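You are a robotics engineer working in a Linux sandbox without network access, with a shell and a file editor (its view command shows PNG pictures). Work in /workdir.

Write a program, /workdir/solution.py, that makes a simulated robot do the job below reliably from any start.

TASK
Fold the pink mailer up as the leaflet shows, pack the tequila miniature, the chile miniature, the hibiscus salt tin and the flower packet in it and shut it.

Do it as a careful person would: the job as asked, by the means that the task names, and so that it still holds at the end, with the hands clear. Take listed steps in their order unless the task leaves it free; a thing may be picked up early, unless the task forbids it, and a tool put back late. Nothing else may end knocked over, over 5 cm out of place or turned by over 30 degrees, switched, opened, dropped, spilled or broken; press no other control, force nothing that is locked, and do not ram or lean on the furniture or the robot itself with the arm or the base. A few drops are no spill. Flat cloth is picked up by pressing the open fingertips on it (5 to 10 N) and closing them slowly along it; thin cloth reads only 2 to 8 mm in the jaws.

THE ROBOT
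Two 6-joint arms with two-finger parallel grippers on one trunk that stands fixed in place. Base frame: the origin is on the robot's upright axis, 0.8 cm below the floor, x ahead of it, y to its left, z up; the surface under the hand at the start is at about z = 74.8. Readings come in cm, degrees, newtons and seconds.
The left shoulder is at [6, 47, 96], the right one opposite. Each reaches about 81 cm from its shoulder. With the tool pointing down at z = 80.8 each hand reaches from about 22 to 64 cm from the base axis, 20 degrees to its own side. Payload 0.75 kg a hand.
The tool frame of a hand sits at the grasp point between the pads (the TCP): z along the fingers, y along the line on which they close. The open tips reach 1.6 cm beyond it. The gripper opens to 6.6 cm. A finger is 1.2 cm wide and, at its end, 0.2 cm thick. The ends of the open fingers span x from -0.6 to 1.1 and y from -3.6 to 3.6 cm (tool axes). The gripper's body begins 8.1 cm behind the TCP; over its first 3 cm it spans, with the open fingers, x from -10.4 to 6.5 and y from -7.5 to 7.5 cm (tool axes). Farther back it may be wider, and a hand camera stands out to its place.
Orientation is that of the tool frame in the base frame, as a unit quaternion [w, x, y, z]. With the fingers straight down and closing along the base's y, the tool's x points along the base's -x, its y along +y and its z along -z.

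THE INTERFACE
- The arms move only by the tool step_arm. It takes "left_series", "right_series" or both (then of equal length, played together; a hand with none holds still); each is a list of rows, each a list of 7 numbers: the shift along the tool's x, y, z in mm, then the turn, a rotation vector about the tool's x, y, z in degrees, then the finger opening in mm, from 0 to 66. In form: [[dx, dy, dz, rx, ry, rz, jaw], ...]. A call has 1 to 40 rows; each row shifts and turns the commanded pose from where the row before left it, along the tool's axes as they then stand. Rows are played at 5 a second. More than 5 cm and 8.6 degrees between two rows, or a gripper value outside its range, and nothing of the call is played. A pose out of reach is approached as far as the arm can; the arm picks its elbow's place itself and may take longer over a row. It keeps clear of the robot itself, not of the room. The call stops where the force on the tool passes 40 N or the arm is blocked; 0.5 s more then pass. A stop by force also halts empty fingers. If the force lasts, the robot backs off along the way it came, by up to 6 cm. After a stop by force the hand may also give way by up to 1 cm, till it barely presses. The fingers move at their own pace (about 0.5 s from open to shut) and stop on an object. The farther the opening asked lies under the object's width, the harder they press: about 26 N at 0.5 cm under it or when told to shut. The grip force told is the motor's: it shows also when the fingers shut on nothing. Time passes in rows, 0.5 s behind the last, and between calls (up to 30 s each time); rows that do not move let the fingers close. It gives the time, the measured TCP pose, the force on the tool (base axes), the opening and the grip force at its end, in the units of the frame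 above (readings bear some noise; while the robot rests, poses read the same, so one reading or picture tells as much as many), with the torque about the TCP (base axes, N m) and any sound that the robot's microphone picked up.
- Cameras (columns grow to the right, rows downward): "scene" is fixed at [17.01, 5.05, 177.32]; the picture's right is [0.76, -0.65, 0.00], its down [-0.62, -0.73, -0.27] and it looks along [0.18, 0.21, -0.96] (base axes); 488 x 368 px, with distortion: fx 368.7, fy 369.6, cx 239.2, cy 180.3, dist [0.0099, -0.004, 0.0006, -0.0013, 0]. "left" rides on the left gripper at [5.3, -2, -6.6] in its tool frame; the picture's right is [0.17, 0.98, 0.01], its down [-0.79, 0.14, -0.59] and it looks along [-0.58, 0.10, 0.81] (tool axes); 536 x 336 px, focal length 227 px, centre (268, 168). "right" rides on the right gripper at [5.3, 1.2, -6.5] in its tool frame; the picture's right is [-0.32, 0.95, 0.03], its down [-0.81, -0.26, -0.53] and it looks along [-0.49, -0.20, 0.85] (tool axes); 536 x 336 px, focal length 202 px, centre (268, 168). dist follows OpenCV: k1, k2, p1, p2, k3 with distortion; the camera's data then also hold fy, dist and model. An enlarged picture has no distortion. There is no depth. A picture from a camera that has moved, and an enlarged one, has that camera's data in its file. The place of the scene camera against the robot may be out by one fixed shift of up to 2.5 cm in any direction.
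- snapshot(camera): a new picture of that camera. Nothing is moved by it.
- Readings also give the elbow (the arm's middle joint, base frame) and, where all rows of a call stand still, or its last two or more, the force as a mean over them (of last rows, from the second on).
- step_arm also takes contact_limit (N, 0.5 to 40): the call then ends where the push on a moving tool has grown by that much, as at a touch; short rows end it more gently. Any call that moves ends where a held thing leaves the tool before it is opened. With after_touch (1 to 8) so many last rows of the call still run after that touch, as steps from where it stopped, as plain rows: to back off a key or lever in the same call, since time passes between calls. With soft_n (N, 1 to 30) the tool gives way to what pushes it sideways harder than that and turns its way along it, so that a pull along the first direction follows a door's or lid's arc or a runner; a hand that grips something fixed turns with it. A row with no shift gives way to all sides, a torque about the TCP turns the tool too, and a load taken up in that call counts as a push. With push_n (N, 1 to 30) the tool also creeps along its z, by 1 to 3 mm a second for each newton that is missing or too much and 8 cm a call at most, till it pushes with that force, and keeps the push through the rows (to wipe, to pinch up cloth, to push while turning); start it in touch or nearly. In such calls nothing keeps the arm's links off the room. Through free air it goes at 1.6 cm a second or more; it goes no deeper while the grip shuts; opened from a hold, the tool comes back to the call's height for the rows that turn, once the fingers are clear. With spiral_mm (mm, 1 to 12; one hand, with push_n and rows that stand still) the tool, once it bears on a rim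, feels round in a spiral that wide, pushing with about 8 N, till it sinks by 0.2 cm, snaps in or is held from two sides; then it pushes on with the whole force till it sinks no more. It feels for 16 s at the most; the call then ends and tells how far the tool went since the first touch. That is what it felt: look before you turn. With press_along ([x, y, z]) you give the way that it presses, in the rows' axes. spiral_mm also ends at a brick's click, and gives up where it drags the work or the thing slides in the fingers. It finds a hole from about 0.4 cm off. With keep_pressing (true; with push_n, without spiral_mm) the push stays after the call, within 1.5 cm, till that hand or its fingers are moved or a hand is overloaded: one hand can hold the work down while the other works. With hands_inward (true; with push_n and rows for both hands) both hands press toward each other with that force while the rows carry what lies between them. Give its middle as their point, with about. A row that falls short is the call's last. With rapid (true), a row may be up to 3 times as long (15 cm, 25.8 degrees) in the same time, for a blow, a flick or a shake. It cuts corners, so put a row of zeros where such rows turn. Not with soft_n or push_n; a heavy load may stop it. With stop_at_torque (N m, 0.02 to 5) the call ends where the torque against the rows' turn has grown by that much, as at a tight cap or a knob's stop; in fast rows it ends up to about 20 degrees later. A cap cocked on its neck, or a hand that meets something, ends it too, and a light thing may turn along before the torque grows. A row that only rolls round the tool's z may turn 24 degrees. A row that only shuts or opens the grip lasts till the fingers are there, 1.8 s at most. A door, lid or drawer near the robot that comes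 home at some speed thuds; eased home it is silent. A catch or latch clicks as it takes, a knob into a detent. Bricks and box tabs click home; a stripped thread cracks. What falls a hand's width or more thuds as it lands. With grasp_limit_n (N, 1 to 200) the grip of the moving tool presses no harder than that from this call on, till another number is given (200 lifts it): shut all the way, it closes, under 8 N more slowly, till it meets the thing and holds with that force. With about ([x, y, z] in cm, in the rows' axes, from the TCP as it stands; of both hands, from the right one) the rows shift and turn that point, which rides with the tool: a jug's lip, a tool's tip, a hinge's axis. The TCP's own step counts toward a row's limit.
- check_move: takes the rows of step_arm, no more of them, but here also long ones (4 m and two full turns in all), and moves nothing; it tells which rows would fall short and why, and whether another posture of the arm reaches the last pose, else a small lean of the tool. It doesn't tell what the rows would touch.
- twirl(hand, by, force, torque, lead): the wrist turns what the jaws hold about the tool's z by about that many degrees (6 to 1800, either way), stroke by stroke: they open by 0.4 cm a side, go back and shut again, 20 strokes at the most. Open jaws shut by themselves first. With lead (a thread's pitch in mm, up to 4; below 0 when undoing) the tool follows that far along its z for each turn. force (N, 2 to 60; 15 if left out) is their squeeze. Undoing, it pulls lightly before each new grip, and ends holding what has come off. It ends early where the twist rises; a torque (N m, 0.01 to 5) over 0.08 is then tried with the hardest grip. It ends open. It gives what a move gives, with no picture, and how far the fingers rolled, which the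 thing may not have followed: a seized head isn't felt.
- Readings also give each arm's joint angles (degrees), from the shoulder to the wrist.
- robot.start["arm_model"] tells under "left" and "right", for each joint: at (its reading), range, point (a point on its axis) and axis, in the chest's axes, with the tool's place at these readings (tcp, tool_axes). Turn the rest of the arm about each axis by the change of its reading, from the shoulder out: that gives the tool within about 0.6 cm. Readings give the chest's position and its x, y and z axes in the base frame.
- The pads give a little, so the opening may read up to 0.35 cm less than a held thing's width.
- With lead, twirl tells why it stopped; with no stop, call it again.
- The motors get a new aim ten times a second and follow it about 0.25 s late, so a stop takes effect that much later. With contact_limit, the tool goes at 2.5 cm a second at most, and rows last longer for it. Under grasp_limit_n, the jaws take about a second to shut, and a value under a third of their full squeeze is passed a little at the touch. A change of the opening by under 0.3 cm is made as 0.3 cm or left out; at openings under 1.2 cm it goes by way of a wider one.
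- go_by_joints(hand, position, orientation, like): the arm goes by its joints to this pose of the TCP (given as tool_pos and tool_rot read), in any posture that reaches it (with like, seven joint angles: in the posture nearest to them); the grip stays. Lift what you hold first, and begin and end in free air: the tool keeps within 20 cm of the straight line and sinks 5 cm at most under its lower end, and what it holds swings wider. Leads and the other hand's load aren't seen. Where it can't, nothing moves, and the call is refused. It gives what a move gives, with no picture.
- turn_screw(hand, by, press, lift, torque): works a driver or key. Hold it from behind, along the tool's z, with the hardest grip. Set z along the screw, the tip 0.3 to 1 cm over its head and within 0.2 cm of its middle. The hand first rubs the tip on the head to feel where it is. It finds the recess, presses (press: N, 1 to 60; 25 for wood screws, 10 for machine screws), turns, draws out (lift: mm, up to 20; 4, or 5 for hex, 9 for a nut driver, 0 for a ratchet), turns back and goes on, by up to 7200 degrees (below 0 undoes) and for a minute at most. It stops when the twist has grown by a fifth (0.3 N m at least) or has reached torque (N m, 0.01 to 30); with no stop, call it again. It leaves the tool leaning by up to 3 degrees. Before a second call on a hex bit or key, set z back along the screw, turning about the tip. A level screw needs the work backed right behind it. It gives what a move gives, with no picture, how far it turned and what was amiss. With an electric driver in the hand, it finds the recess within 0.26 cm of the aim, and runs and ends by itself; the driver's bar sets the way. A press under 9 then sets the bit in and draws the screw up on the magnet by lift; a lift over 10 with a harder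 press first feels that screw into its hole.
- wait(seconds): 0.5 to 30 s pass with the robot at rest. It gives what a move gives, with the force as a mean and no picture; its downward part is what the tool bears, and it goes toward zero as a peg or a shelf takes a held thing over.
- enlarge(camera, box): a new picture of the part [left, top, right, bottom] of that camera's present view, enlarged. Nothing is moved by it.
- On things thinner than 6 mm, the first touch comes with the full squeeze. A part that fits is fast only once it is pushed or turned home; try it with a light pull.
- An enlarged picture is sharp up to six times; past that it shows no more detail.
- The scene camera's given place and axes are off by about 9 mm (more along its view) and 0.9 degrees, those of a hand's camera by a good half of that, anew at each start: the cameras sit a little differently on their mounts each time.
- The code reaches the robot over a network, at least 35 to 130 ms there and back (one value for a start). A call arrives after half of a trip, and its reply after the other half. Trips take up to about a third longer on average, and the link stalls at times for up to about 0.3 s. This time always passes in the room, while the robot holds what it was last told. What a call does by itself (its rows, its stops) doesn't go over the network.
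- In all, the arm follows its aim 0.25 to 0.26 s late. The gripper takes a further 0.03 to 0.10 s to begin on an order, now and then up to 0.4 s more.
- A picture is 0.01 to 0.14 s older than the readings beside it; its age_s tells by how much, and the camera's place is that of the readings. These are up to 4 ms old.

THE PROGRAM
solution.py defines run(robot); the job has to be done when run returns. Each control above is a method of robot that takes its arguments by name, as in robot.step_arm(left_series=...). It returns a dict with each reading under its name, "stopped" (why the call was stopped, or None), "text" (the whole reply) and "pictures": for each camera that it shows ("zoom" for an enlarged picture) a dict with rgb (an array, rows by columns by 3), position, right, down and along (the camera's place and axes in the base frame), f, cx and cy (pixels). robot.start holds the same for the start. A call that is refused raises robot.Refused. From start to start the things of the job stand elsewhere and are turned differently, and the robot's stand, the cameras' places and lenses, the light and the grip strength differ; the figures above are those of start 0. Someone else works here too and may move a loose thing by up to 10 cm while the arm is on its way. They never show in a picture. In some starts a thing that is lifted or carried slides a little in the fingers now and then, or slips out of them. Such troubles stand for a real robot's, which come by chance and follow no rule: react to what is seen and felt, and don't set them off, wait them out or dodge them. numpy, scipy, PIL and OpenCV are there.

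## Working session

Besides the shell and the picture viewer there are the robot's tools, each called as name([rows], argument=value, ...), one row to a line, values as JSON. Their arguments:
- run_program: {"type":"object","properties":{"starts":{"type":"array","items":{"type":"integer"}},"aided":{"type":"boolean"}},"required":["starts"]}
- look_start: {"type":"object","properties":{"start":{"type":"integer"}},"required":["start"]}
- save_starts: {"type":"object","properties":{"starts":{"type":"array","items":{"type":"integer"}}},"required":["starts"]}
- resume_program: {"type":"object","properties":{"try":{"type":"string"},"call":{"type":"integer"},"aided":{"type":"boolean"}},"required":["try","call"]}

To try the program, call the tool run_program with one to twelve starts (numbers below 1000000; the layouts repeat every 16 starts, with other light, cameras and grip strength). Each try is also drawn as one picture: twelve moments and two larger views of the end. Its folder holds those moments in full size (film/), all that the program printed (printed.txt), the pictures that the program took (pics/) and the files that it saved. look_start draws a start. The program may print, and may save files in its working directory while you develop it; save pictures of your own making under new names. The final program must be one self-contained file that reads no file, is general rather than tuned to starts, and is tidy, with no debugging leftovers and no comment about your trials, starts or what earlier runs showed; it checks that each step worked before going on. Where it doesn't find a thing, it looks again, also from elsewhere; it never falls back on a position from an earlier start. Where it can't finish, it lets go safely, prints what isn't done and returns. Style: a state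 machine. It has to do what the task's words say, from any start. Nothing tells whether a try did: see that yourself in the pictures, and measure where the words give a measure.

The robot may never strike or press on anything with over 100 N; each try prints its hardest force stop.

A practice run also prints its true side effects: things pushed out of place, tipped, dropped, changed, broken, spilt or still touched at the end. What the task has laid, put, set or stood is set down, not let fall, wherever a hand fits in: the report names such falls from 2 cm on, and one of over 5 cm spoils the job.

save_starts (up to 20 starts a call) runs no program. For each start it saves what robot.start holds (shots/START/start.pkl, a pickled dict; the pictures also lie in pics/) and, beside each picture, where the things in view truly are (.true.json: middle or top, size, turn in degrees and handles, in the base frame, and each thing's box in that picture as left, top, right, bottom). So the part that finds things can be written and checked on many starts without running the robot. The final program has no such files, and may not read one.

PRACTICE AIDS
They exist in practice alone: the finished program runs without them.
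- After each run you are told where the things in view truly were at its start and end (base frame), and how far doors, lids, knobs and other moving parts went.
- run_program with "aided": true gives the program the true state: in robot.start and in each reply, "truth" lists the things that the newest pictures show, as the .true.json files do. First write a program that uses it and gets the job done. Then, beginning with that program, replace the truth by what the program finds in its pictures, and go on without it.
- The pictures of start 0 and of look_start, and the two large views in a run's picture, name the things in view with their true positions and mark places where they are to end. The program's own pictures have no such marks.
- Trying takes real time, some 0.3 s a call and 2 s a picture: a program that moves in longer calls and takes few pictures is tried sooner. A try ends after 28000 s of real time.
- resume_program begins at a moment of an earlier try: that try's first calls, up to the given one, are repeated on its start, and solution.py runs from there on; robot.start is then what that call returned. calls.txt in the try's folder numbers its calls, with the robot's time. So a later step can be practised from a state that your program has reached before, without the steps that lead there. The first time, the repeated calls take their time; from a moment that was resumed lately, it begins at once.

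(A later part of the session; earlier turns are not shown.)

```bash
cd /workdir && cat src/10_geometry.py src/20_arms.py src/25_mailer.py
```

```text
import heapq
import itertools
import math
import re

import cv2
import numpy as np
from scipy.optimize import least_squares, linear_sum_assignment
from scipy.spatial.transform import Rotation

# ---------------------------------------------------------------- geometry (cm, degrees)

HANDS = ('left', 'right')
X, Y, Z = np.eye(3)
DOWN = np.diag([-1.0, 1.0, -1.0])
inv = np.linalg.inv
norm = np.linalg.norm


class Trouble(Exception):
    """A step could not be carried out."""


def vec(*v):
    return np.array(v, float)


def unit(v):
    return np.asarray(v, float) / norm(v)


def sin(deg):
    return np.sin(np.radians(deg))


def cos(deg):
    return np.cos(np.radians(deg))


def heading(v):
    return math.degrees(math.atan2(v[1], v[0]))


def wrap(deg, period=360):
    return (deg + period / 2) % period - period / 2


def span(a, b, step=6):
    return np.linspace(a, b, math.ceil(abs(b - a) / step) + 1)


def rot(turn):
    """Rotation matrix of a rotation vector."""
    return cv2.Rodrigues(np.radians(np.asarray(turn, float)))[0]


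def turn_of(R):
    return np.degrees(Rotation.from_matrix(R).as_rotvec())


def pose(p=(0, 0, 0), R=np.eye(3)):
    T = np.eye(4)
    T[:3, :3], T[:3, 3] = R, p
    return T


def flat_pose(x, y, z, yaw):
    return pose((x, y, z), rot(Z * yaw))


def twist(x):
    return pose(x[:3], rot(x[3:6]))


def untwist(T):
    return np.r_[T[:3, 3], turn_of(T[:3, :3])]


def apply(T, points):
    return np.asarray(points, float) @ T[:3, :3].T + T[:3, 3]


def shifted(T, by):
    return pose(T[:3, 3] + by, T[:3, :3])


def between(A, B, step, turn):
    """Poses after A up to B, at most step cm and turn degrees apart."""
    d, w = B[:3, 3] - A[:3, 3], turn_of(A[:3, :3].T @ B[:3, :3])
    n = max(1, math.ceil(norm(d) / step), math.ceil(norm(w) / turn))
    return [pose(A[:3, 3] + d * t, A[:3, :3] @ rot(w * t)) for t in np.arange(1, n + 1) / n]


def yaw_between(A, B):
    return wrap(heading(B[:3, 0]) - heading(A[:3, 0]))


def glide(A, B, turn, count=16):
    """Level poses from A to B's position that turn by so much on the way."""
    return [pose(A[:3, 3] + (B - A)[:3, 3] * t, rot(Z * turn * t) @ A[:3, :3]) for t in np.linspace(0, 1, count)]


def close(A, B, distance, turn=180):
    return norm((A - B)[:2, 3]) < distance and abs(yaw_between(A, B)) <= turn


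def pointing(azimuth, elevation, roll):
    """A tool that points along azimuth and down by elevation; with no roll its jaws are level."""
    return rot(Z * azimuth) @ rot(Y * (elevation - 90)) @ DOWN @ rot(Z * roll)


def lattice(xs, ys, z):
    return np.stack([*np.meshgrid(xs, ys, indexing='ij'), np.full((len(xs), len(ys)), z)], -1)


def orthonormal(M):
    u, _, v = np.linalg.svd(M)
    return u @ v


class Chain:
    """Kinematics of one arm, from its six joints to the point between the fingertips."""

    USED = [0, 1, 3, 4, 5, 6]
    TIP = pose((0.25, 0, 1.6))

    def __init__(self, model, chest):
        self.at = np.array(model['at'])[self.USED]
        self.low, self.high = (np.array(model['range'])[self.USED] + [3, -3]).T
        self.points = np.array(model['point'])[self.USED] + chest
        self.axes = np.array([unit(a) for a in np.array(model['axis'])[self.USED]])
        self.end = pose(model['tcp'] + chest, orthonormal(np.array(model['tool_axes']).T)) @ self.TIP

    def links(self, q):
        R, p, axes, points = np.eye(3), np.zeros(3), [], []
        for axis, point, angle in zip(self.axes, self.points, q - self.at):
            axes.append(R @ axis)
            points.append(R @ point + p)
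            R = R @ rot(axis * angle)
            p = points[-1] - R @ point
        return pose(p, R) @ self.end, np.array(axes), np.array(points)

    def fk(self, q):
        return self.links(q)[0]

    def ik(self, T, q):
        """Joint angles near q that reach T, and what they miss it by."""
        for _ in range(30):
            F, axes, points = self.links(q)
            miss = np.r_[T[:3, 3] - F[:3, 3], 20 * cv2.Rodrigues(T[:3, :3] @ F[:3, :3].T)[0][:, 0]]
            if norm(miss) < 0.005:
                break
            J = np.vstack([np.cross(axes, F[:3, 3] - points).T, 20 * axes.T])
            step = np.degrees(J.T @ np.linalg.solve(J @ J.T + 0.2 * np.eye(6), miss))
            q = np.clip(q + step * min(1, 25 / abs(step).max()), self.low, self.high)
        return q, norm(miss)


# ---------------------------------------------------------------- the arms

FREE = np.zeros(3)
STIFFNESS = vec(65, 350, 300, 50, 70, 15)    # N m per radian
REST = {'left': vec(8, -15, 105, 0, 88, 0), 'right': vec(52, -15, 100, 0, 88, 0)}

# Balls (x, y, z, radius) that fill a finger and the rest of a hand, from the point between the fingertips.
FINGER = np.array([(side * x, y, z, r) for side in (-1, 1) for x, y, z, r in (
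    (0.3, 0.2, -0.3, 0.3), (0.5, 0.4, -1.2, 0.5), (0.75, 0.7, -2.5, 0.7), (1.1, 1.1, -4.1, 0.9), (1.5, 1.4, -6, 1.1), (1.8, 1.3, -8, 1.3))])
PALM = np.array([(x, y, -11.2, 1.7) for x in (-1.9, 1.6) for y in (-6, -3, 0, 3, 6)]
                + [(-5, 0, -14, 2), (-8.4, 0, -13, 2.7), (-10.2, 0, -14.8, 2.6), (0, 0, -15, 3.6), (0, 0, -18.5, 3.2)])
LENS = np.array([(0, 0, -0.5, 1.4), (-0.5, 0, -3, 1.8)])
LIMBS = 12                                                  # balls along the forearm and the upper arm
STEM = vec(11, 10.4, 8.4, 7, 6, 5.5, 5.5, 5.5, 5.5, 5.5)    # radii of balls from the arm's foot to its elbow


class Arm:
    """One arm: its calibration, what it was last told and where it is."""

    def __init__(self, hand, start):
        self.hand = hand
        self.side = -1 if hand == 'left' else 1
        self.chain = Chain(start['arm_model'][hand], np.array(start['chest position']))
        self.shoulder = self.chain.points[1]
        self.offset = np.zeros(6)                             # true joint angles less read ones
        self.mount_error = np.zeros(6)
        self.play = vec(0.25, 0.62, 0.42, 0.22, 0.15, 0.3)    # how far friction holds a joint back
        self.bias = vec(0, -0.3, 0.05, 0.1, -0.1, -0.05)      # how far it sags
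        self.lead = np.zeros(6)                               # share of the play taken up, -1 to 1
        self.push = FREE
        self.jaw = 6.6
        self.duty = None                                      # the row by which it holds the mailer
        self.read(start)
        self.mount = inv(self.chain.fk(self.q)) @ camera_pose(start['pictures'][hand])
        self.resync()

    def read(self, reply):
        w, x, y, z = reply[self.hand + '_tool_rot']
        self.reading = pose(reply[self.hand + '_tool_pos'], Rotation.from_quat([x, y, z, w]).as_matrix())
        self.q = self.chain.ik(self.reading @ Chain.TIP, np.array(reply[self.hand + '_joint angles'])[Chain.USED])[0]
        self.opening = reply[self.hand + '_opening']
        self.force = np.array(reply[self.hand + '_contact_force'])

    def resync(self):
        self.told, self.goal = self.reading, self.q + self.offset
        self.lead, self.push = np.zeros(6), FREE

    @property
    def tip(self):
        return self.chain.fk(self.q + self.offset)

    @property
    def aim(self):
        return self.chain.fk(self.goal)

    @property
    def parked(self):
        return abs(self.goal - REST[self.hand])[:5].max() < 2

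    def stay(self):
        self.duty = self.goal, self.jaw, self.push

    def camera(self, picture, q=None):
        q = self.q if q is None else q
        return self.chain.fk(q + self.offset) @ inv(self.chain.fk(q)) @ camera_pose(picture) @ twist(self.mount_error)

    def balls(self, q, jaw):
        """Centres and radii of balls that fill the fingers, the hand and the arm."""
        F, _, joints = self.chain.links(q)
        finger = FINGER + [0, jaw / 2, 0, 0]
        hand = np.vstack([finger, finger * [1, -1, 1, 1], PALM, LENS + [*self.mount[:3, 3], 0]])
        limbs = np.vstack([np.linspace(joints[4], joints[2], 8), np.linspace(joints[2], joints[1], 7)[1:5]])
        return np.vstack([apply(F, hand[:, :3]), limbs]), np.r_[hand[:, 3], np.full(len(limbs), 3.4)]

    def stem(self, q):
        return np.vstack([self.shoulder - 12 * Z, self.shoulder - 7 * Z, np.linspace(self.shoulder, self.chain.links(q)[2][2], 8)])

    def strain(self, q):
        """How far beyond q the joints must be told to go for the tip to push with self.push."""
        F, axes, points = self.chain.links(q)
        return np.degrees(np.cross(axes, F[:3, 3] - points) @ self.push / 100 / STIFFNESS)

    def solve(self, T):
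        """Joint angles for T with the elbow up and the wrist bent its usual way, or None."""
        q = vec(self.side * heading(T[:3, 3] - 21 * T[:3, 2] - self.shoulder), 20, 90, 0, 60, 0)
        for forearm in (0, 100, -100):
            q[3], q[5] = forearm, 0
            roll = np.clip(self.side * heading(self.chain.fk(q)[:3, :3].T @ T[:3, 0]), -160, 160)
            for q[5] in (roll, -roll):
                solution, miss = self.chain.ik(T, q)
                if miss < 0.05 and solution[4] > 0:
                    return solution
        return None

    def line(self, poses, jaw=None, step=1.0, turn=6.0, after=None, push=FREE):
        """Rows (joint angles, opening, push) that take the tip straight from pose to pose."""
        q, opening = after[-1][:2] if after else (self.goal, self.jaw)
        rows, at = list(after or []), self.chain.fk(q)
        for T in poses:
            for S in between(at, T, step, turn):
                q, miss = self.chain.ik(S, q)
                if miss > 0.3:
                    raise Trouble('the %s hand cannot reach %s' % (self.hand, np.round(S[:3, 3], 1)))
                rows.append((q, opening if jaw is None else jaw, push))
            at = T
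        return rows

    def swing(self, q, jaw=None, after=None):
        """Rows that take the joints evenly to q."""
        q0, opening = after[-1][:2] if after else (self.goal, self.jaw)
        marks = [self.chain.fk(q0 + (q - q0) * t) for t in np.linspace(0, 1, 9)]
        steps = np.array([untwist(inv(a) @ b) for a, b in zip(marks, marks[1:])])
        n = max(1, math.ceil(8 * max(norm(steps[:, :3], axis=1).max() / 3, norm(steps[:, 3:], axis=1).max() / 7.5)))
        return list(after or []) + [(q0 + (q - q0) * t, opening if jaw is None else jaw, FREE) for t in np.arange(1, n + 1) / n]

    def targets(self, rows):
        """The poses to ask for so that friction and sag leave the joints on the rows."""
        out = []
        for q, jaw, push in rows:
            self.lead = np.clip(self.lead + 5 * (q - self.goal) / self.play, np.minimum(-1, self.lead), np.maximum(1, self.lead))
            self.goal, self.jaw, self.push = q, jaw, push
            out.append((self.chain.fk(q - self.offset + self.bias + self.lead * self.play + self.strain(q)) @ inv(Chain.TIP), jaw))
        return out


def row(step, jaw):
    return [float(v) for v in (*step[:3] * 10, *step[3:], min(66, max(0, jaw * 10)))]


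class Body:
    """Both arms and the link to the robot."""

    def __init__(self, robot):
        self.robot = robot
        self.left, self.right = self.arms = [Arm(hand, robot.start) for hand in HANDS]
        self.heard, self.load = '', None

    def take(self, reply):
        for arm in self.arms:
            arm.read(reply)
        self.heard += reply['text']

    def play(self, plan, **options):
        """Play {arm: rows} together."""
        count = max(len(rows) for rows in plan.values())
        targets = {arm: arm.targets(plan[arm] + plan[arm][-1:] * (count - len(plan[arm]))) if arm in plan else [(arm.told, arm.jaw)] * count
                   for arm in self.arms}
        moving, done = list(plan), 0
        while done < count:
            series, ends = {arm: [] for arm in moving}, []
            for i in range(done, count):
                parts = max(len(between(arm.told, targets[arm][i][0], 4.8, 8.4)) for arm in moving)
                if len(ends) + parts > 40:
                    break
                ends += [i] * (parts - 1) + [i + 1]
                for arm in moving:
                    T, jaw = targets[arm][i]
                    for left in range(parts, 0, -1):
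                        step = untwist(inv(arm.told) @ T) / left
                        arm.told = arm.told @ twist(step)
                        series[arm].append(row(step, jaw))
            reply = self.robot.step_arm(**{arm.hand + '_series': rows for arm, rows in series.items()}, **options)
            self.take(reply)
            stop, done = reply['stopped'], ends[-1]
            if stop and 'left the tool' in stop and not self.dropped():
                moving, done = self.arms, max(0, ends[int(re.search(r'row (\d+)', reply['text'])[1]) - 1] - 1)
                for arm in self.arms:
                    arm.told = arm.reading
            elif stop or 'out of reach' in reply['text']:
                for arm in self.arms:
                    arm.resync()
                raise Trouble(stop or 'a pose is out of reach')

    def dropped(self):
        """Whether a hand that was carrying an item has lost it."""
        if self.load:
            self.wait(1.5)
        return self.load and self.load.opening < 3.2

    def allows(self, arm, *poses):
        """Whether the robot would take the tip straight through these poses."""
        ends = [arm.told] + [arm.chain.fk(q - arm.offset) @ inv(Chain.TIP) for q, _, _ in arm.line(poses, step=3, turn=15)]
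        rows = [row(untwist(inv(a) @ b), arm.jaw) for a, b in zip(ends, ends[1:])]
        return 'fall short' not in self.robot.check_move(**{arm.hand + '_series': rows})['text']

    def move(self, arm, *poses, jaw=None, step=1.0, turn=6.0, push=FREE, **options):
        self.play({arm: arm.line(poses, jaw, step, turn, push=push)}, **options)

    def grip(self, arm, jaw, **options):
        self.play({arm: [(arm.goal, jaw, arm.push)] * 2}, **options)

    def relax(self, arm):
        """Stop pushing: tell the arm to stay where it is."""
        arm.goal, arm.lead, arm.duty = arm.q + arm.offset, np.zeros(6), None
        self.play({arm: [(arm.goal, arm.jaw, FREE)] * 2})

    def settle(self, arm):
        """In free air: make good what friction has kept the joints from doing."""
        for _ in range(3):
            if norm(arm.tip[:3, 3] - arm.aim[:3, 3]) < 0.15:
                break
            miss = (arm.goal - arm.offset - arm.q) / arm.play
            onward = np.clip(arm.lead + 0.8 * miss, -1.8, 1.8)
            arm.lead = np.where(miss * arm.lead > 0, onward, np.clip(arm.lead + 5 * miss, -1, 1))
            self.play({arm: [(arm.goal, arm.jaw, FREE)]})

    def wait(self, seconds):
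        self.take(self.robot.wait(seconds=seconds))

    def picture(self, camera):
        return self.robot.snapshot(camera=camera)['pictures'][camera]


# ---------------------------------------------------------------- the mailer
# Mailer frame: origin on the middle of the floor's upper face, x to the right wall, y to the lid, z up.

CARD = 0.3


class Panel:
    """A flat part of the blank, creased to its parent at `crease` cm along `way` from the floor's middle."""

    def __init__(self, parent, way, crease, corners):
        self.parent, self.way = parent, way
        self.pivot, self.axis = crease * way - CARD / 2 * Z, np.cross(way, Z)
        self.corners = np.array(corners, float)
        if cv2.contourArea(self.corners.astype(np.float32), oriented=True) < 0:
            self.corners = self.corners[::-1]
        hull = cv2.convexHull(self.corners.astype(np.float32))[:, 0].astype(float)
        sides = np.roll(hull, -1, 0) - hull
        self.normals = sides[:, ::-1] * [1, -1] / norm(sides, axis=1)[:, None]
        self.limits = (self.normals * hull).sum(1)
        self.solid = np.array([(*corner, z) for z in (0, -CARD) for corner in hull])

    def fold(self, angle):
        R = rot(self.axis * angle)
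        return pose(self.pivot - R @ self.pivot, R)

    def beside(self, points):
        """How far outside the panel's outline points lie; below 0 inside it."""
        return (points[..., :2] @ self.normals.T - self.limits).max(-1)


def cut_blank():
    def across(half):
        return half + [(-x, y) for x, y in half[::-1] if x]

    def along(half):
        return half + [(x, -y) for x, y in half[::-1]]

    panels = {
        'floor': Panel(None, X, 0, across([(9.87, -5.9), (9.87, 5.9)])),
        'front wall': Panel('floor', -Y, 5.9, across([(0, -10.97), (0.55, -11.12), (0.97, -11.55), (1.12, -12.08), (9.6, -12.08), (9.6, -5.9)])),
        'back wall': Panel('floor', Y, 5.9, across([(9.6, 5.9), (9.6, 12.1)])),
        'lid': Panel('back wall', Y, 11.98, across([(8.8, 11.98), (8.8, 23.55)])),
        'tuck flap': Panel('lid', Y, 23.46, across([(8.33, 23.46), (8.33, 27), (8.15, 27.9), (7.6, 28.6), (7.1, 28.95), (6.2, 29.2)]))}
    ear = np.array([(9.5, 6.3), (14.72, 6.3), (15.1, 6.7), (15.1, 10.3), (12.58, 11.72), (9.5, 11.9)])
    wing = [(8.7, 12.43), (9.65, 12.58), (10.3, 12.87), (11.38, 13.63), (12.3, 14.62), (13.22, 15.92), (14.02, 17.27), (14.02, 21.15), (8.7, 23.1)]
    inner = along([(22.7, 1.95), (23, 2.2), (23, 4.08), (22.7, 4.32), (22.7, 5.37), (16.62, 5.66)])
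    for hand, side in zip(HANDS, (-1, 1)):
        for name, parent, crease, corners in (
                ('front ear', 'front wall', 9.5, ear * [1, -1]), ('back ear', 'back wall', 9.5, ear), ('lid wing', 'lid', 8.7, wing),
                ('outer wall', 'floor', 9.87, along([(16.05, 6.1), (9.87, 6.1)])),
                ('wall top', hand + ' outer wall', 15.93, along([(16.7, 5.67), (15.93, 5.67)])),
                ('inner wall', hand + ' wall top', 16.62, inner)):
            panels[hand + ' ' + name] = Panel(parent, side * X, crease, np.array(corners) * [side, 1])
    return panels


PANELS = cut_blank()
OPEN_BOX = {name: 90 for name in PANELS if 'wall' in name or 'ear' in name}


class Mailer:
    """Where the mailer lies and how far each crease is bent."""

    def __init__(self, place, angles=None):
        self.place = place
        self.angles = {**dict.fromkeys(PANELS, 0.0), **(angles or {})}
        self.frames = {None: place}
        for name, panel in PANELS.items():
            self.frames[name] = self.frames[panel.parent] @ panel.fold(self.angles[name])
        del self.frames[None]
        self.inverses = inv(np.array(list(self.frames.values())))

    def moved(self, place):
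        return Mailer(place, self.angles)

    def bent(self, angles):
        return Mailer(self.place, {**self.angles, **angles})

    def point(self, name, x, y, z=0):
        """Where a point of the flat blank has come to with its panel, in the mailer's frame."""
        return apply(inv(self.place) @ self.frames[name], (x, y, z))

    def corners(self):
        return np.vstack([apply(self.frames[name], panel.solid) for name, panel in PANELS.items()])

    def holds(self, place):
        return (abs((inv(self.place) @ place)[:2, 3]) < (9, 5.7)).all()

    def local(self, points):
        """The points in each panel's own flat frame."""
        return points @ self.inverses[:, :3, :3].transpose(0, 2, 1) + self.inverses[:, None, :3, 3]

    def distances(self, points):
        """From each panel to each point."""
        local = self.local(points)
        beside = np.array([panel.beside(p) for panel, p in zip(PANELS.values(), local)])
        return np.hypot(np.maximum(beside, 0), np.maximum(abs(local[..., 2] + CARD / 2) - CARD / 2, 0))
```

```bash
cd /workdir && cat src/30_blank.py src/31_view.py src/40_hands.py
```

```text
# ---------------------------------------------------------------- the flat blank

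HALF_OUTLINE = [
    (0, -10.97), (0.55, -11.12), (0.97, -11.55), (1.12, -12.08), (9.6, -12.08), (9.6, -11.9), (12.58, -11.72),
    (15.1, -10.3), (15.1, -6.7), (14.72, -6.3), (14.72, -6.1), (16.15, -6.1), (16.15, -5.68), (22.7, -5.37),
    (22.7, -4.32), (23, -4.08), (23, -2.2), (22.7, -1.95), (22.7, 1.95), (23, 2.2), (23, 4.08), (22.7, 4.32),
    (22.7, 5.37), (16.15, 5.68), (16.15, 6.1), (14.72, 6.1), (14.72, 6.3), (15.1, 6.7), (15.1, 10.3),
    (12.58, 11.72), (9.6, 11.9), (9.6, 12.18), (8.85, 12.18), (8.85, 12.45), (9.65, 12.58), (10.3, 12.87),
    (11.38, 13.63), (12.3, 14.62), (13.22, 15.92), (14.02, 17.27), (14.02, 21.15), (8.85, 23.05), (8.85, 23.7),
    (8.33, 23.7), (8.33, 27), (8.15, 27.9), (7.6, 28.6), (7.1, 28.95), (6.2, 29.2)]
OUTLINE = np.array(HALF_OUTLINE + [(-x, y) for x, y in HALF_OUTLINE[:0:-1]])
SLOTS = [vec(x, y) + [(-0.23, -1.25), (-0.23, 1.25), (0.23, 1.25), (0.23, -1.25)]
         for x in (-9.27, 9.27) for y in (-3.13, 3.13)]


def rim(loops, step=0.5):
    """Points along closed polygons, with their outward normals."""
    points, normals = [], []
    for loop in loops:
        for a, b in zip(loop, np.roll(loop, -1, 0)):
            length = norm(b - a)
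            if length > 0.55:
                n = max(1, int(length / step))
                points += [(*(a + (b - a) * t), 0) for t in (np.arange(n) + 0.5) / n]
                normals += [((b - a)[1] / length, (a - b)[0] / length, 0)] * n
    return np.array(points), np.array(normals)


RIM, RIM_NORMALS = rim([OUTLINE] + SLOTS)


def camera_pose(picture):
    return pose(picture['position'], orthonormal(np.column_stack([picture[k] for k in ('right', 'down', 'along')])))


def pixels(picture, points):
    """Array coordinates (column, row) of points given in the camera's frame."""
    depth = np.maximum(points[..., 2], 1e-2)
    x, y = points[..., 0] / depth, points[..., 1] / depth
    if 'dist' in picture:
        k1, k2, p1, p2, k3 = picture['dist']
        x, y = np.clip(x, -3, 3), np.clip(y, -3, 3)
        r = np.minimum(x * x + y * y, 2)
        x, y = x * k + 2 * p1 * x * y + p2 * (r + 2 * x * x), y * k + p1 * (r + 2 * y * y) + 2 * p2 * x * y
    return np.stack([picture['cx'] - 0.5 + picture['f'] * x, picture['cy'] - 0.5 + picture.get('fy', picture['f']) * y], -1)


def sample(image, at):
    at = np.clip(at, -1e4, 1e4).astype(np.float32)
    return cv2.remap(image, at[..., 0], at[..., 1], cv2.INTER_LINEAR)


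def smooth(picture, sigma=0.7):
    return cv2.GaussianBlur(picture['rgb'].astype(np.float32), (0, 0), sigma)


def search_blank(picture, camera, level, near=None):
    """Rough pose of the flat blank: its outline matched against the picture laid flat on the table."""
    image = smooth(picture, 1.2)
    redness = (image[..., 0] - image[..., 1]) / (image[..., 0] + image[..., 1] + 10)
    evidence = ((redness > 0.11) & (image[..., 0] > 75)).astype(np.float32) - ((redness < 0.02) & (image[..., 1] > 35))
    centre, reach, yaws = vec(40, 15), 60, np.arange(0, 360, 4)
    if near is not None:
        centre, reach, yaws = near[:2, 3], 32 + 14, heading(near[:3, 0]) + np.arange(-24, 25, 3)
    ticks = np.arange(-reach, reach + 1.0)
    grid = np.stack([*np.meshgrid(ticks + centre[0], ticks + centre[1]), np.full((len(ticks),) * 2, level)], -1)
    plan = sample(evidence, pixels(picture, apply(inv(camera), grid)))
    best = (-np.inf, None)
    for yaw in yaws:
        shape = np.zeros((65, 65), np.float32)
        cv2.fillPoly(shape, [np.round((OUTLINE @ rot(Z * yaw)[:2, :2].T + 32) * 16).astype(np.int32)], 1, shift=4)
        shape = 2 * shape - cv2.dilate(shape, np.ones((9, 9)))
        _, score, _, at = cv2.minMaxLoc(cv2.matchTemplate(plan, shape, cv2.TM_CCORR))
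        if score > best[0]:
            best = (score, flat_pose(*(centre + at + 32 - reach), level, yaw))
    return best[1]


def fit_blank(picture, T, reaches=(20, 12, 7, 4, 3)):
    """Refine T, the flat blank's pose in the camera's frame, on its rim.

    Gives the pose, how many rim points agree with it, and the information matrix of the pose."""
    image = smooth(picture)
    red, green = image[..., 0] - image[..., 1], image[..., 1].copy()
    size = vec(*red.shape[::-1])
    for reach in reaches:
        at = pixels(picture, apply(T, RIM))
        along = pixels(picture, apply(T, RIM + 0.05 * np.cross(Z, RIM_NORMALS))) - at
        out = pixels(picture, apply(T, RIM + 0.05 * RIM_NORMALS)) - at
        normal = along[:, ::-1] * [1, -1] / (norm(along, axis=1)[:, None] + 1e-9)
        normal *= np.sign((normal * out).sum(1))[:, None]
        ticks = np.arange(-reach - 3, reach + 3.1, 0.5)
        probes = at[:, None] + ticks[None, :, None] * normal[:, None]
        r, g = sample(red, probes), sample(green, probes)
        ticks, drop = ticks[6:-6], np.maximum(r[:, 4:-8] - r[:, 8:-4], 0)
        inside = ((probes[:, 6:-6] > 4) & (probes[:, 6:-6] < size - 5)).all(-1)
        strength = drop * (r[:, 12:] < 8) * (r[:, :-12] > 20) * (g[:, 12:] > 30) * inside
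        peak = np.argmax(strength * np.exp(-0.5 * (ticks / reach) ** 2), 1)
        seen = (strength[np.arange(len(peak)), peak] > 10) & (apply(T, RIM)[:, 2] > 3)
        if seen.sum() < 25:
            return T, 0, np.zeros((6, 6))
        window = np.clip(peak[:, None] + np.arange(-3, 4), 0, len(ticks) - 1)
        weight = np.take_along_axis(drop, window, 1) ** 2 + 1e-9
        found = (at + normal * ((weight * ticks[window]).sum(1) / weight.sum(1))[:, None])[seen]

        def misses(x):
            return np.r_[((pixels(picture, apply(T @ twist(x), RIM[seen])) - found) * normal[seen]).sum(1), 0.03 * x]

        fit = least_squares(misses, np.zeros(6), loss='cauchy', f_scale=max(0.5, reach / 6), max_nfev=15)
        T = T @ twist(fit.x)
    return T, int((abs(fit.fun[:-6]) < 0.5).sum()), fit.jac.T @ fit.jac


def viewpoints(arm, picture, blank, count, clear):
    """Varied postures from which the hand's camera sees much of the blank's rim."""
    rng, options = np.random.default_rng(1), []
    rows, columns = picture['rgb'].shape[:2]
    for _ in range(1500):
        p = vec(rng.uniform(28, 44), rng.uniform(0, 32) if arm.side < 0 else rng.uniform(-14, 14), blank[2, 3] + rng.uniform(7, 20))
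        R = rot(Z * heading(p - arm.shoulder)) @ rot(X * rng.uniform(-35, 35)) @ rot(Y * rng.uniform(-40, 15)) @ DOWN @ rot(Z * rng.uniform(-160, 160))
        at = pixels(picture, apply(inv(pose(p, R) @ arm.mount) @ blank, RIM))
        if ((at > 10) & (at < [columns - 10, rows / 2])).all(1).sum() > 95:
            q = arm.solve(pose(p, R))
            if q is not None and q[4] > 20 and q[2] > 25 and abs(q[3]) < 65 and abs(q[5]) < 165 and clear(q):
                options.append(q)
                if len(options) == 80:
                    break
    if len(options) < count:
        raise Trouble('the %s hand cannot look at the mailer' % arm.hand)
    options = np.array(options)
    scaled = options / options.std(0)
    chosen = [int(np.argmin(options[:, 5]))]
    while len(chosen) < count:
        chosen.append(int(np.argmax(norm(scaled[:, None] - scaled[chosen], axis=2).min(1))))
    return sorted(options[chosen], key=lambda q: q[5])


def weight_of(information):
    floor = np.diag(vec(0.04, 0.04, 0.04, 0.05, 0.05, 0.05) ** 2)
    return np.linalg.cholesky(inv(inv(information + 1e-6 * np.eye(6)) + floor)).T


def calibrate_camera(picture, camera, blank):
    """The correction of a fixed camera's given pose; camera is a rough guess of its true one."""
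    seen, _, information = fit_blank(picture, inv(camera) @ blank)
    given, W = camera_pose(picture), weight_of(information)
    fit = least_squares(lambda x: np.r_[W @ untwist(inv(given @ twist(x) @ seen) @ blank), x / [1.5, 1.5, 2, 0.6, 0.6, 0.6]], np.zeros(6))
    return given @ twist(fit.x) @ inv(given)


def calibrate_arms(arms, views, blank):
    """Joint offsets, camera mounts and the blank's pose from views (arm, q, picture, pose seen, information)."""
    weights = [weight_of(view[-1]) for view in views]
    spread = np.r_[np.tile([1.5, 0.6, 0.6, 3.5, 1.5, 3.5, 0.4, 0.4, 0.6, 0.3, 0.3, 0.3], 2), 5, 5, 2, 10]

    def misses(x):
        for arm, part in zip(arms, (x[:12], x[12:24])):
            arm.offset, arm.mount_error = part[:6].copy(), part[6:].copy()
        B = blank @ flat_pose(*x[24:])
        return np.concatenate([W @ untwist(inv(arm.camera(picture, q) @ seen) @ B)
                               for (arm, q, picture, seen, _), W in zip(views, weights)] + [x / spread])

    before = [arm.offset for arm in arms]
    start = np.concatenate([np.r_[arm.offset, arm.mount_error] for arm in arms] + [np.zeros(4)])
    fit = least_squares(misses, start, loss='soft_l1', f_scale=2, x_scale=spread, max_nfev=25)
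    worst = abs(misses(fit.x)[:-28]).reshape(-1, 6).max(1)
    for arm, offset in zip(arms, before):
        arm.goal = arm.goal + arm.offset - offset
    return blank @ flat_pose(*fit.x[24:]), worst


# ---------------------------------------------------------------- pictures

CARD_REDNESS = 0.55


def tones(rgb):
    """Brightness, redness and blueness, as logarithms."""
    return np.log(rgb + 5) @ np.array([[0.13, 1, 0], [0.14, -1, -1], [0.13, 0, 1]], np.float32)


def table_tone(pictures_and_poses):
    """A camera's tone of the table round the flat blank."""
    ring = []
    for picture, T in pictures_and_poses:
        inner, outer = (sample(smooth(picture), pixels(picture, apply(T, RIM + by * RIM_NORMALS))[None])[0] for by in (-0.7, 1.2))
        ring += list(tones(outer)[((tones(inner) - tones(outer))[:, 1] > 0.42) & (outer.min(1) > 20)])
    return np.median(ring, 0)


class Eye:
    """A camera at its true pose, with balls that fill the robot as it then stands."""

    def __init__(self, picture, camera, centres, radii):
        self.picture, self.origin, self.inverse = picture, camera[:3, 3], inv(camera)
        self.size = vec(*picture['rgb'].shape[1::-1])
        apart = norm(centres - self.origin, axis=1) > radii + 1.3
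        self.centres, self.radii = centres[apart] - self.origin, radii[apart]

    def pixels(self, points):
        return pixels(self.picture, apply(self.inverse, points))

    def shows(self, points):
        """Which of the points lie in the picture and not behind the robot."""
        at = self.pixels(points)
        shown = ((at > 3) & (at < self.size - 4)).all(-1) & (apply(self.inverse, points)[..., 2] > 1.5)
        rays = points[shown] - self.origin
        depth = norm(rays, axis=1)
        along = ((rays / depth[:, None]) @ self.centres.T).astype(np.float32)
        grazing = np.sqrt((self.centres ** 2).sum(1) - (1.1 * self.radii + 0.1) ** 2)
        crossings = np.sort((np.array(Room.TRUNK)[:, None] - self.origin) / (rays + 1e-9), 0)
        enter, leave = crossings[0].max(1), crossings[1].min(1)
        shown[shown] = ~((along > grazing) & (along < depth[:, None] + self.radii)).any(1) & ~((enter < leave) & (leave > 0) & (enter < 1))
        return shown

    def worth(self, points):
        """How well level things at these points are seen, from 0 to 1."""
        rays = points - self.origin
        return self.shows(points) * (rays[..., 2] / norm(rays, axis=-1)) ** 4

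    def shadow(self, box, shrink=1, names=PANELS):
        """The pixels that the mailer covers."""
        mask = np.zeros(np.ceil(self.size[::-1] / shrink).astype(int), np.uint8)
        for name in names:
            corners = apply(self.inverse @ box.frames[name], PANELS[name].solid)
            ahead = corners[:, 2] > 1
            if not ahead.all():
                a, b = corners[ahead][:, None], corners[~ahead][None]
                corners = np.vstack([corners[ahead], (a + (b - a) * ((a[..., 2:] - 1) / (a - b)[..., 2:])).reshape(-1, 3)])
            if len(corners):
                at = (pixels(self.picture, corners) + 0.5) / shrink - 0.5
                cv2.fillConvexPoly(mask, cv2.convexHull(np.round(at * 8).astype(np.int32)), 1, shift=3)
        return mask


class View(Eye):
    """What an eye saw, in tones against the table's."""

    def __init__(self, picture, camera, centres, radii, table):
        super().__init__(picture, camera, centres, radii)
        self.image = smooth(picture)
        self.tones = tones(self.image) - table
        self.neutral = math.exp(table[1] + 0.25)


# ---------------------------------------------------------------- moving about the mailer

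class Hands(Body):
    """Moves in the mailer's frame.

    A key is (x, y, z, azimuth, elevation, roll, opening) and maybe a force to push with.
    It is written for the right hand and mirrored for the left."""

    def other(self, arm):
        return self.left if arm is self.right else self.right

    def gaps(self, arm, q, jaw):
        """The room between each ball of the arm and each kind of obstacle."""
        centres, radii = arm.balls(q, jaw)
        other = self.other(arm)
        theirs, their_radii = other.balls(other.goal, other.jaw)
        gaps = {'hand': (norm(centres[:, None] - theirs, axis=2) - their_radii).min(1),
                'own arm': np.r_[(norm(centres[:-LIMBS, None] - arm.stem(q), axis=2) - STEM).min(1), np.full(LIMBS, 99)],
                'mailer': self.box.distances(centres).min(0), 'table': centres[:, 2] - self.table}
        gaps['room'] = self.room.distances(centres)
        for item in self.items:
            if item.loose:
                gaps[item.name] = item.distances(centres)
        return {name: gap - radii for name, gap in gaps.items()}

    def clearance(self, arm, q, jaw):
        return min(gap.min() for gap in self.gaps(arm, q, jaw).values())

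    def ease(self, arm, T):
        """How far the arm would be from the room and the other arm with its tip at T; -9 out of reach."""
        q = arm.solve(T)
        gaps = {} if q is None else self.gaps(arm, q, 4)
        return min(gaps['room'].min(), gaps['hand'].min(), q[2] / 10, q[4] / 10) if gaps else -9

    def route(self, arm, q, jaw):
        """Rows to the joint angles q that keep clear of everything known."""
        ends = (arm.goal, q)
        spare = [min(2.5, self.clearance(arm, end, jaw)) - 0.3 for end in ends]

        def length(way):
            return abs(np.diff(way, axis=0) * [1.2, 1.2, 1, 0.5, 0.5, 0.4]).max(1)

        def lack(way):
            marks = np.r_[0, np.cumsum(length(way) + 1e-6)]
            worst = 0
            for s in np.arange(1, marks[-1], 2.0):
                at = vec(*(np.interp(s, marks, joint) for joint in np.transpose(way)))
                wanted = min(2.5, spare[0] + 0.1 * s, spare[1] + 0.1 * (marks[-1] - s))
                worst = max(worst, wanted - self.clearance(arm, at, jaw), 0.03 * (min(12, abs(q[4]), abs(arm.goal[4])) - abs(at[4])))
                if worst > best[0]:
                    break
            return worst

        def exits(end):
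            T = arm.chain.fk(end)
            home = unit((arm.shoulder - T[:3, 3]) * [1, 1, 0])
            tries = [arm.chain.ik(shifted(T, by), end) for by in (5 * Z, -6 * T[:3, 2], 12 * Z, -14 * T[:3, 2], 8 * Z + 10 * home, 22 * Z + 5 * home)]
            return [[]] + [[at] for at, miss in tries if miss < 1]

        middles = [[], [REST[arm.hand]], [np.r_[REST[arm.hand][:5], (arm.goal[5] + q[5]) / 2]],
                   [np.r_[REST[arm.hand][:5], arm.goal[5]], np.r_[REST[arm.hand][:5], q[5]]]]
        outs, ins = exits(arm.goal), exits(q)
        best = (np.inf, None)
        for way in sorted(([arm.goal] + a + m + b + [q] for a in outs for m in middles for b in ins), key=lambda way: length(way).sum()):
            best = min(best, (lack(way), way), key=lambda pair: pair[0])
            if best[0] == 0:
                break
        if best[0] > 2:
            raise Trouble('the %s hand finds no clear way' % arm.hand)
        rows = []
        for at in best[1][1:]:
            rows = arm.swing(at, jaw, rows)
        return rows + rows[-1:]

    def travel(self, arm, T, jaw=None):
        q = arm.solve(T)
        if q is None:
            raise Trouble('the %s hand cannot reach %s' % (arm.hand, np.round(T[:3, 3], 1)))
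        self.play({arm: self.route(arm, q, arm.jaw if jaw is None else jaw)})

    def park(self, *arms):
        for arm in arms or self.arms:
            if not arm.parked:
                self.play({arm: self.route(arm, np.r_[REST[arm.hand][:5], arm.goal[5]], arm.jaw)})

    def place_of(self, arm, key, finger=0):
        """The tip pose of a key; finger -1 or 1 puts the tip of that finger (by the tool's y) on its point."""
        x, y, z, azimuth, elevation, roll, jaw = key[:7]
        R = pointing(90 + arm.side * (azimuth - 90), elevation, arm.side * roll)
        return self.box.place @ pose((arm.side * x, y, z), R) @ pose(-Y * arm.side * finger * (jaw / 2 + 0.2))

    def tip_of(self, arm, finger=0):
        """Where a fingertip is, in the axes of the keys."""
        return apply(inv(self.box.place) @ arm.tip, Y * arm.side * finger * (arm.opening / 2 + 0.2)) * [arm.side, 1, 1]

    def go(self, arm, key, finger=0):
        self.travel(arm, self.place_of(arm, key, finger), key[6])

    def rows(self, arm, keys, finger=0, step=1.0):
        keys = np.array([(*key, 0, 0, 0)[:10] for key in keys], float)
        axes = self.box.place[:3, :3] * [arm.side, 1, 1]
        rows = arm.line([self.place_of(arm, keys[0], finger)], keys[0, 6], step, push=axes @ keys[0, 7:])
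        for a, b in zip(keys, keys[1:]):
            count = max(1, math.ceil(max(norm(b[:3] - a[:3]) / step, abs(b[3:6] - a[3:6]).max() / 6, abs(b[6] - a[6]) / 0.7)))
            for key in np.linspace(a, b, count + 1)[1:]:
                rows = arm.line([self.place_of(arm, key, finger)], key[6], 3 * step, 8, rows, axes @ key[7:])
        return rows

    def trace(self, arm, *keys, finger=0, step=1.0, **options):
        """Lead a fingertip through keys."""
        self.play({arm: self.rows(arm, keys, finger, step)}, **options)

    def hold(self, arm, x, y, attitude, force=17, jaw=6.0, brace=0):
        """Press the flat card onto the table with both fingertips, braced against a push from its front."""
        self.go(arm, (x, y, 2, *attitude, jaw))
        self.trace(arm, (x, y, 0.5, *attitude, jaw))
        self.settle(arm)
        pushes = [(0, -2), (0, -4), (0, -4), (0, -4), (0, -force / 2), (0, -force), (-brace, -force)]
        self.trace(arm, *[(x, y, 0.1, *attitude, jaw, 0, *push) for push in pushes], step=0.2)
        arm.stay()

    def let_go(self, arm, up=2.0):
        self.relax(arm)
        self.move(arm, shifted(arm.aim, up * Z))

    def pinch(self, arm, T, jaw):
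        """Take card between the fingers, coming along them."""
        self.travel(arm, T @ pose(-5 * Z), jaw)
        self.move(arm, T)
        self.settle(arm)
        self.grip(arm, 0)
        note('  pinch', arm.opening)
        if not 0.08 < arm.opening < 1.3:
            raise Trouble('the %s hand has missed the card' % arm.hand)

    def anchor(self, arm, key, jaw=3):
        """Take a wall and press the mailer onto the table by it."""
        self.pinch(arm, self.place_of(arm, key), jaw)
        self.move(arm, arm.aim, push=-8 * Z)
        arm.stay()

    def unpinch(self, arm, jaw=3, back=5):
        self.relax(arm)
        self.grip(arm, jaw, grasp_limit_n=200)
        self.move(arm, arm.aim @ pose(-back * Z))

    def on_panel(self, arm, name, angles, point, z, x):
        """A tip pose that rides with a panel, given on the flat blank by its point and its z and x axes."""
        mirror = vec(arm.side, 1, 1)
        z, x = mirror * z, mirror * x
        return self.box.bent(angles).frames[name] @ pose(mirror * point, np.c_[x, np.cross(z, x), z])

    def scoop(self, arm, crease, length, attitude, jaw=0, angle=55, force=8):
        """Bend up a flat panel by pushing on its cut edge with a fingertip, first on the table and then along its arc."""
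        azimuth, finger = attitude[0], -np.sign(attitude[2]) * (jaw > 0)
        way = vec(cos(azimuth), sin(azimuth), 0)
        edge = vec(*crease, 0) - length * way

        def key(inward, z, push=0, press=0):
            return (*(edge + inward * way + z * Z), *attitude, jaw, *(push * way - press * Z))

        def tip():
            p = self.tip_of(arm, finger) - edge
            return vec(p @ way, p[2])

        self.go(arm, key(-0.6, 2), finger)
        self.trace(arm, key(-0.55, 0.4), finger=finger)
        self.settle(arm)
        for depth in (-0.3, -0.45, -0.6):
            self.trace(arm, key(-0.5, depth), finger=finger, step=0.2)
            note('  land', tip())
            if tip()[1] < -0.1:
                break
        for ease in (0, 0.1, 0.2, 0.3):
            self.trace(arm, key(0, depth + ease, 5 + 8 * ease, 2), finger=finger)
            note('  edge', tip())
            if tip()[0] > -0.15:
                break
        self.trace(arm, key(0, depth, 5, 7), finger=finger)
        note('  seat', tip())
        rise = [key(length * (1 - cos(a)), length * sin(a) - CARD, force * cos(a), force * sin(a)) for a in np.linspace(0, angle, 10)[1:]]
        self.trace(arm, key(0, depth, force, 4), *rise, finger=finger, step=length / 36)
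        note('  up', tip(), norm(tip() - [length, 0]) - length)
        self.trace(arm, rise[-1][:7], key(0, length * sin(angle) - 1), key(-1.5, 3), finger=finger)


def behind(crease, azimuth, length, radius, angle, face=0, lift=0.3):
    """Where a fingertip is that pushes a panel, creased on the table, toward azimuth.

    Up to the slope of the finger's face the panel's edge rests on that face; from there on the tip touches."""
    way, steep = vec(cos(azimuth), sin(azimuth), 0), max(angle, face)

    def out(a):
        return sin(a) * Z - cos(a) * way

    return vec(*crease, -CARD / 2) + length * out(angle) - (length - radius) * out(steep) + lift * out(steep - 90)


def offset(key, *by):
    return np.r_[np.add(key[:3], by), key[3:]]
```

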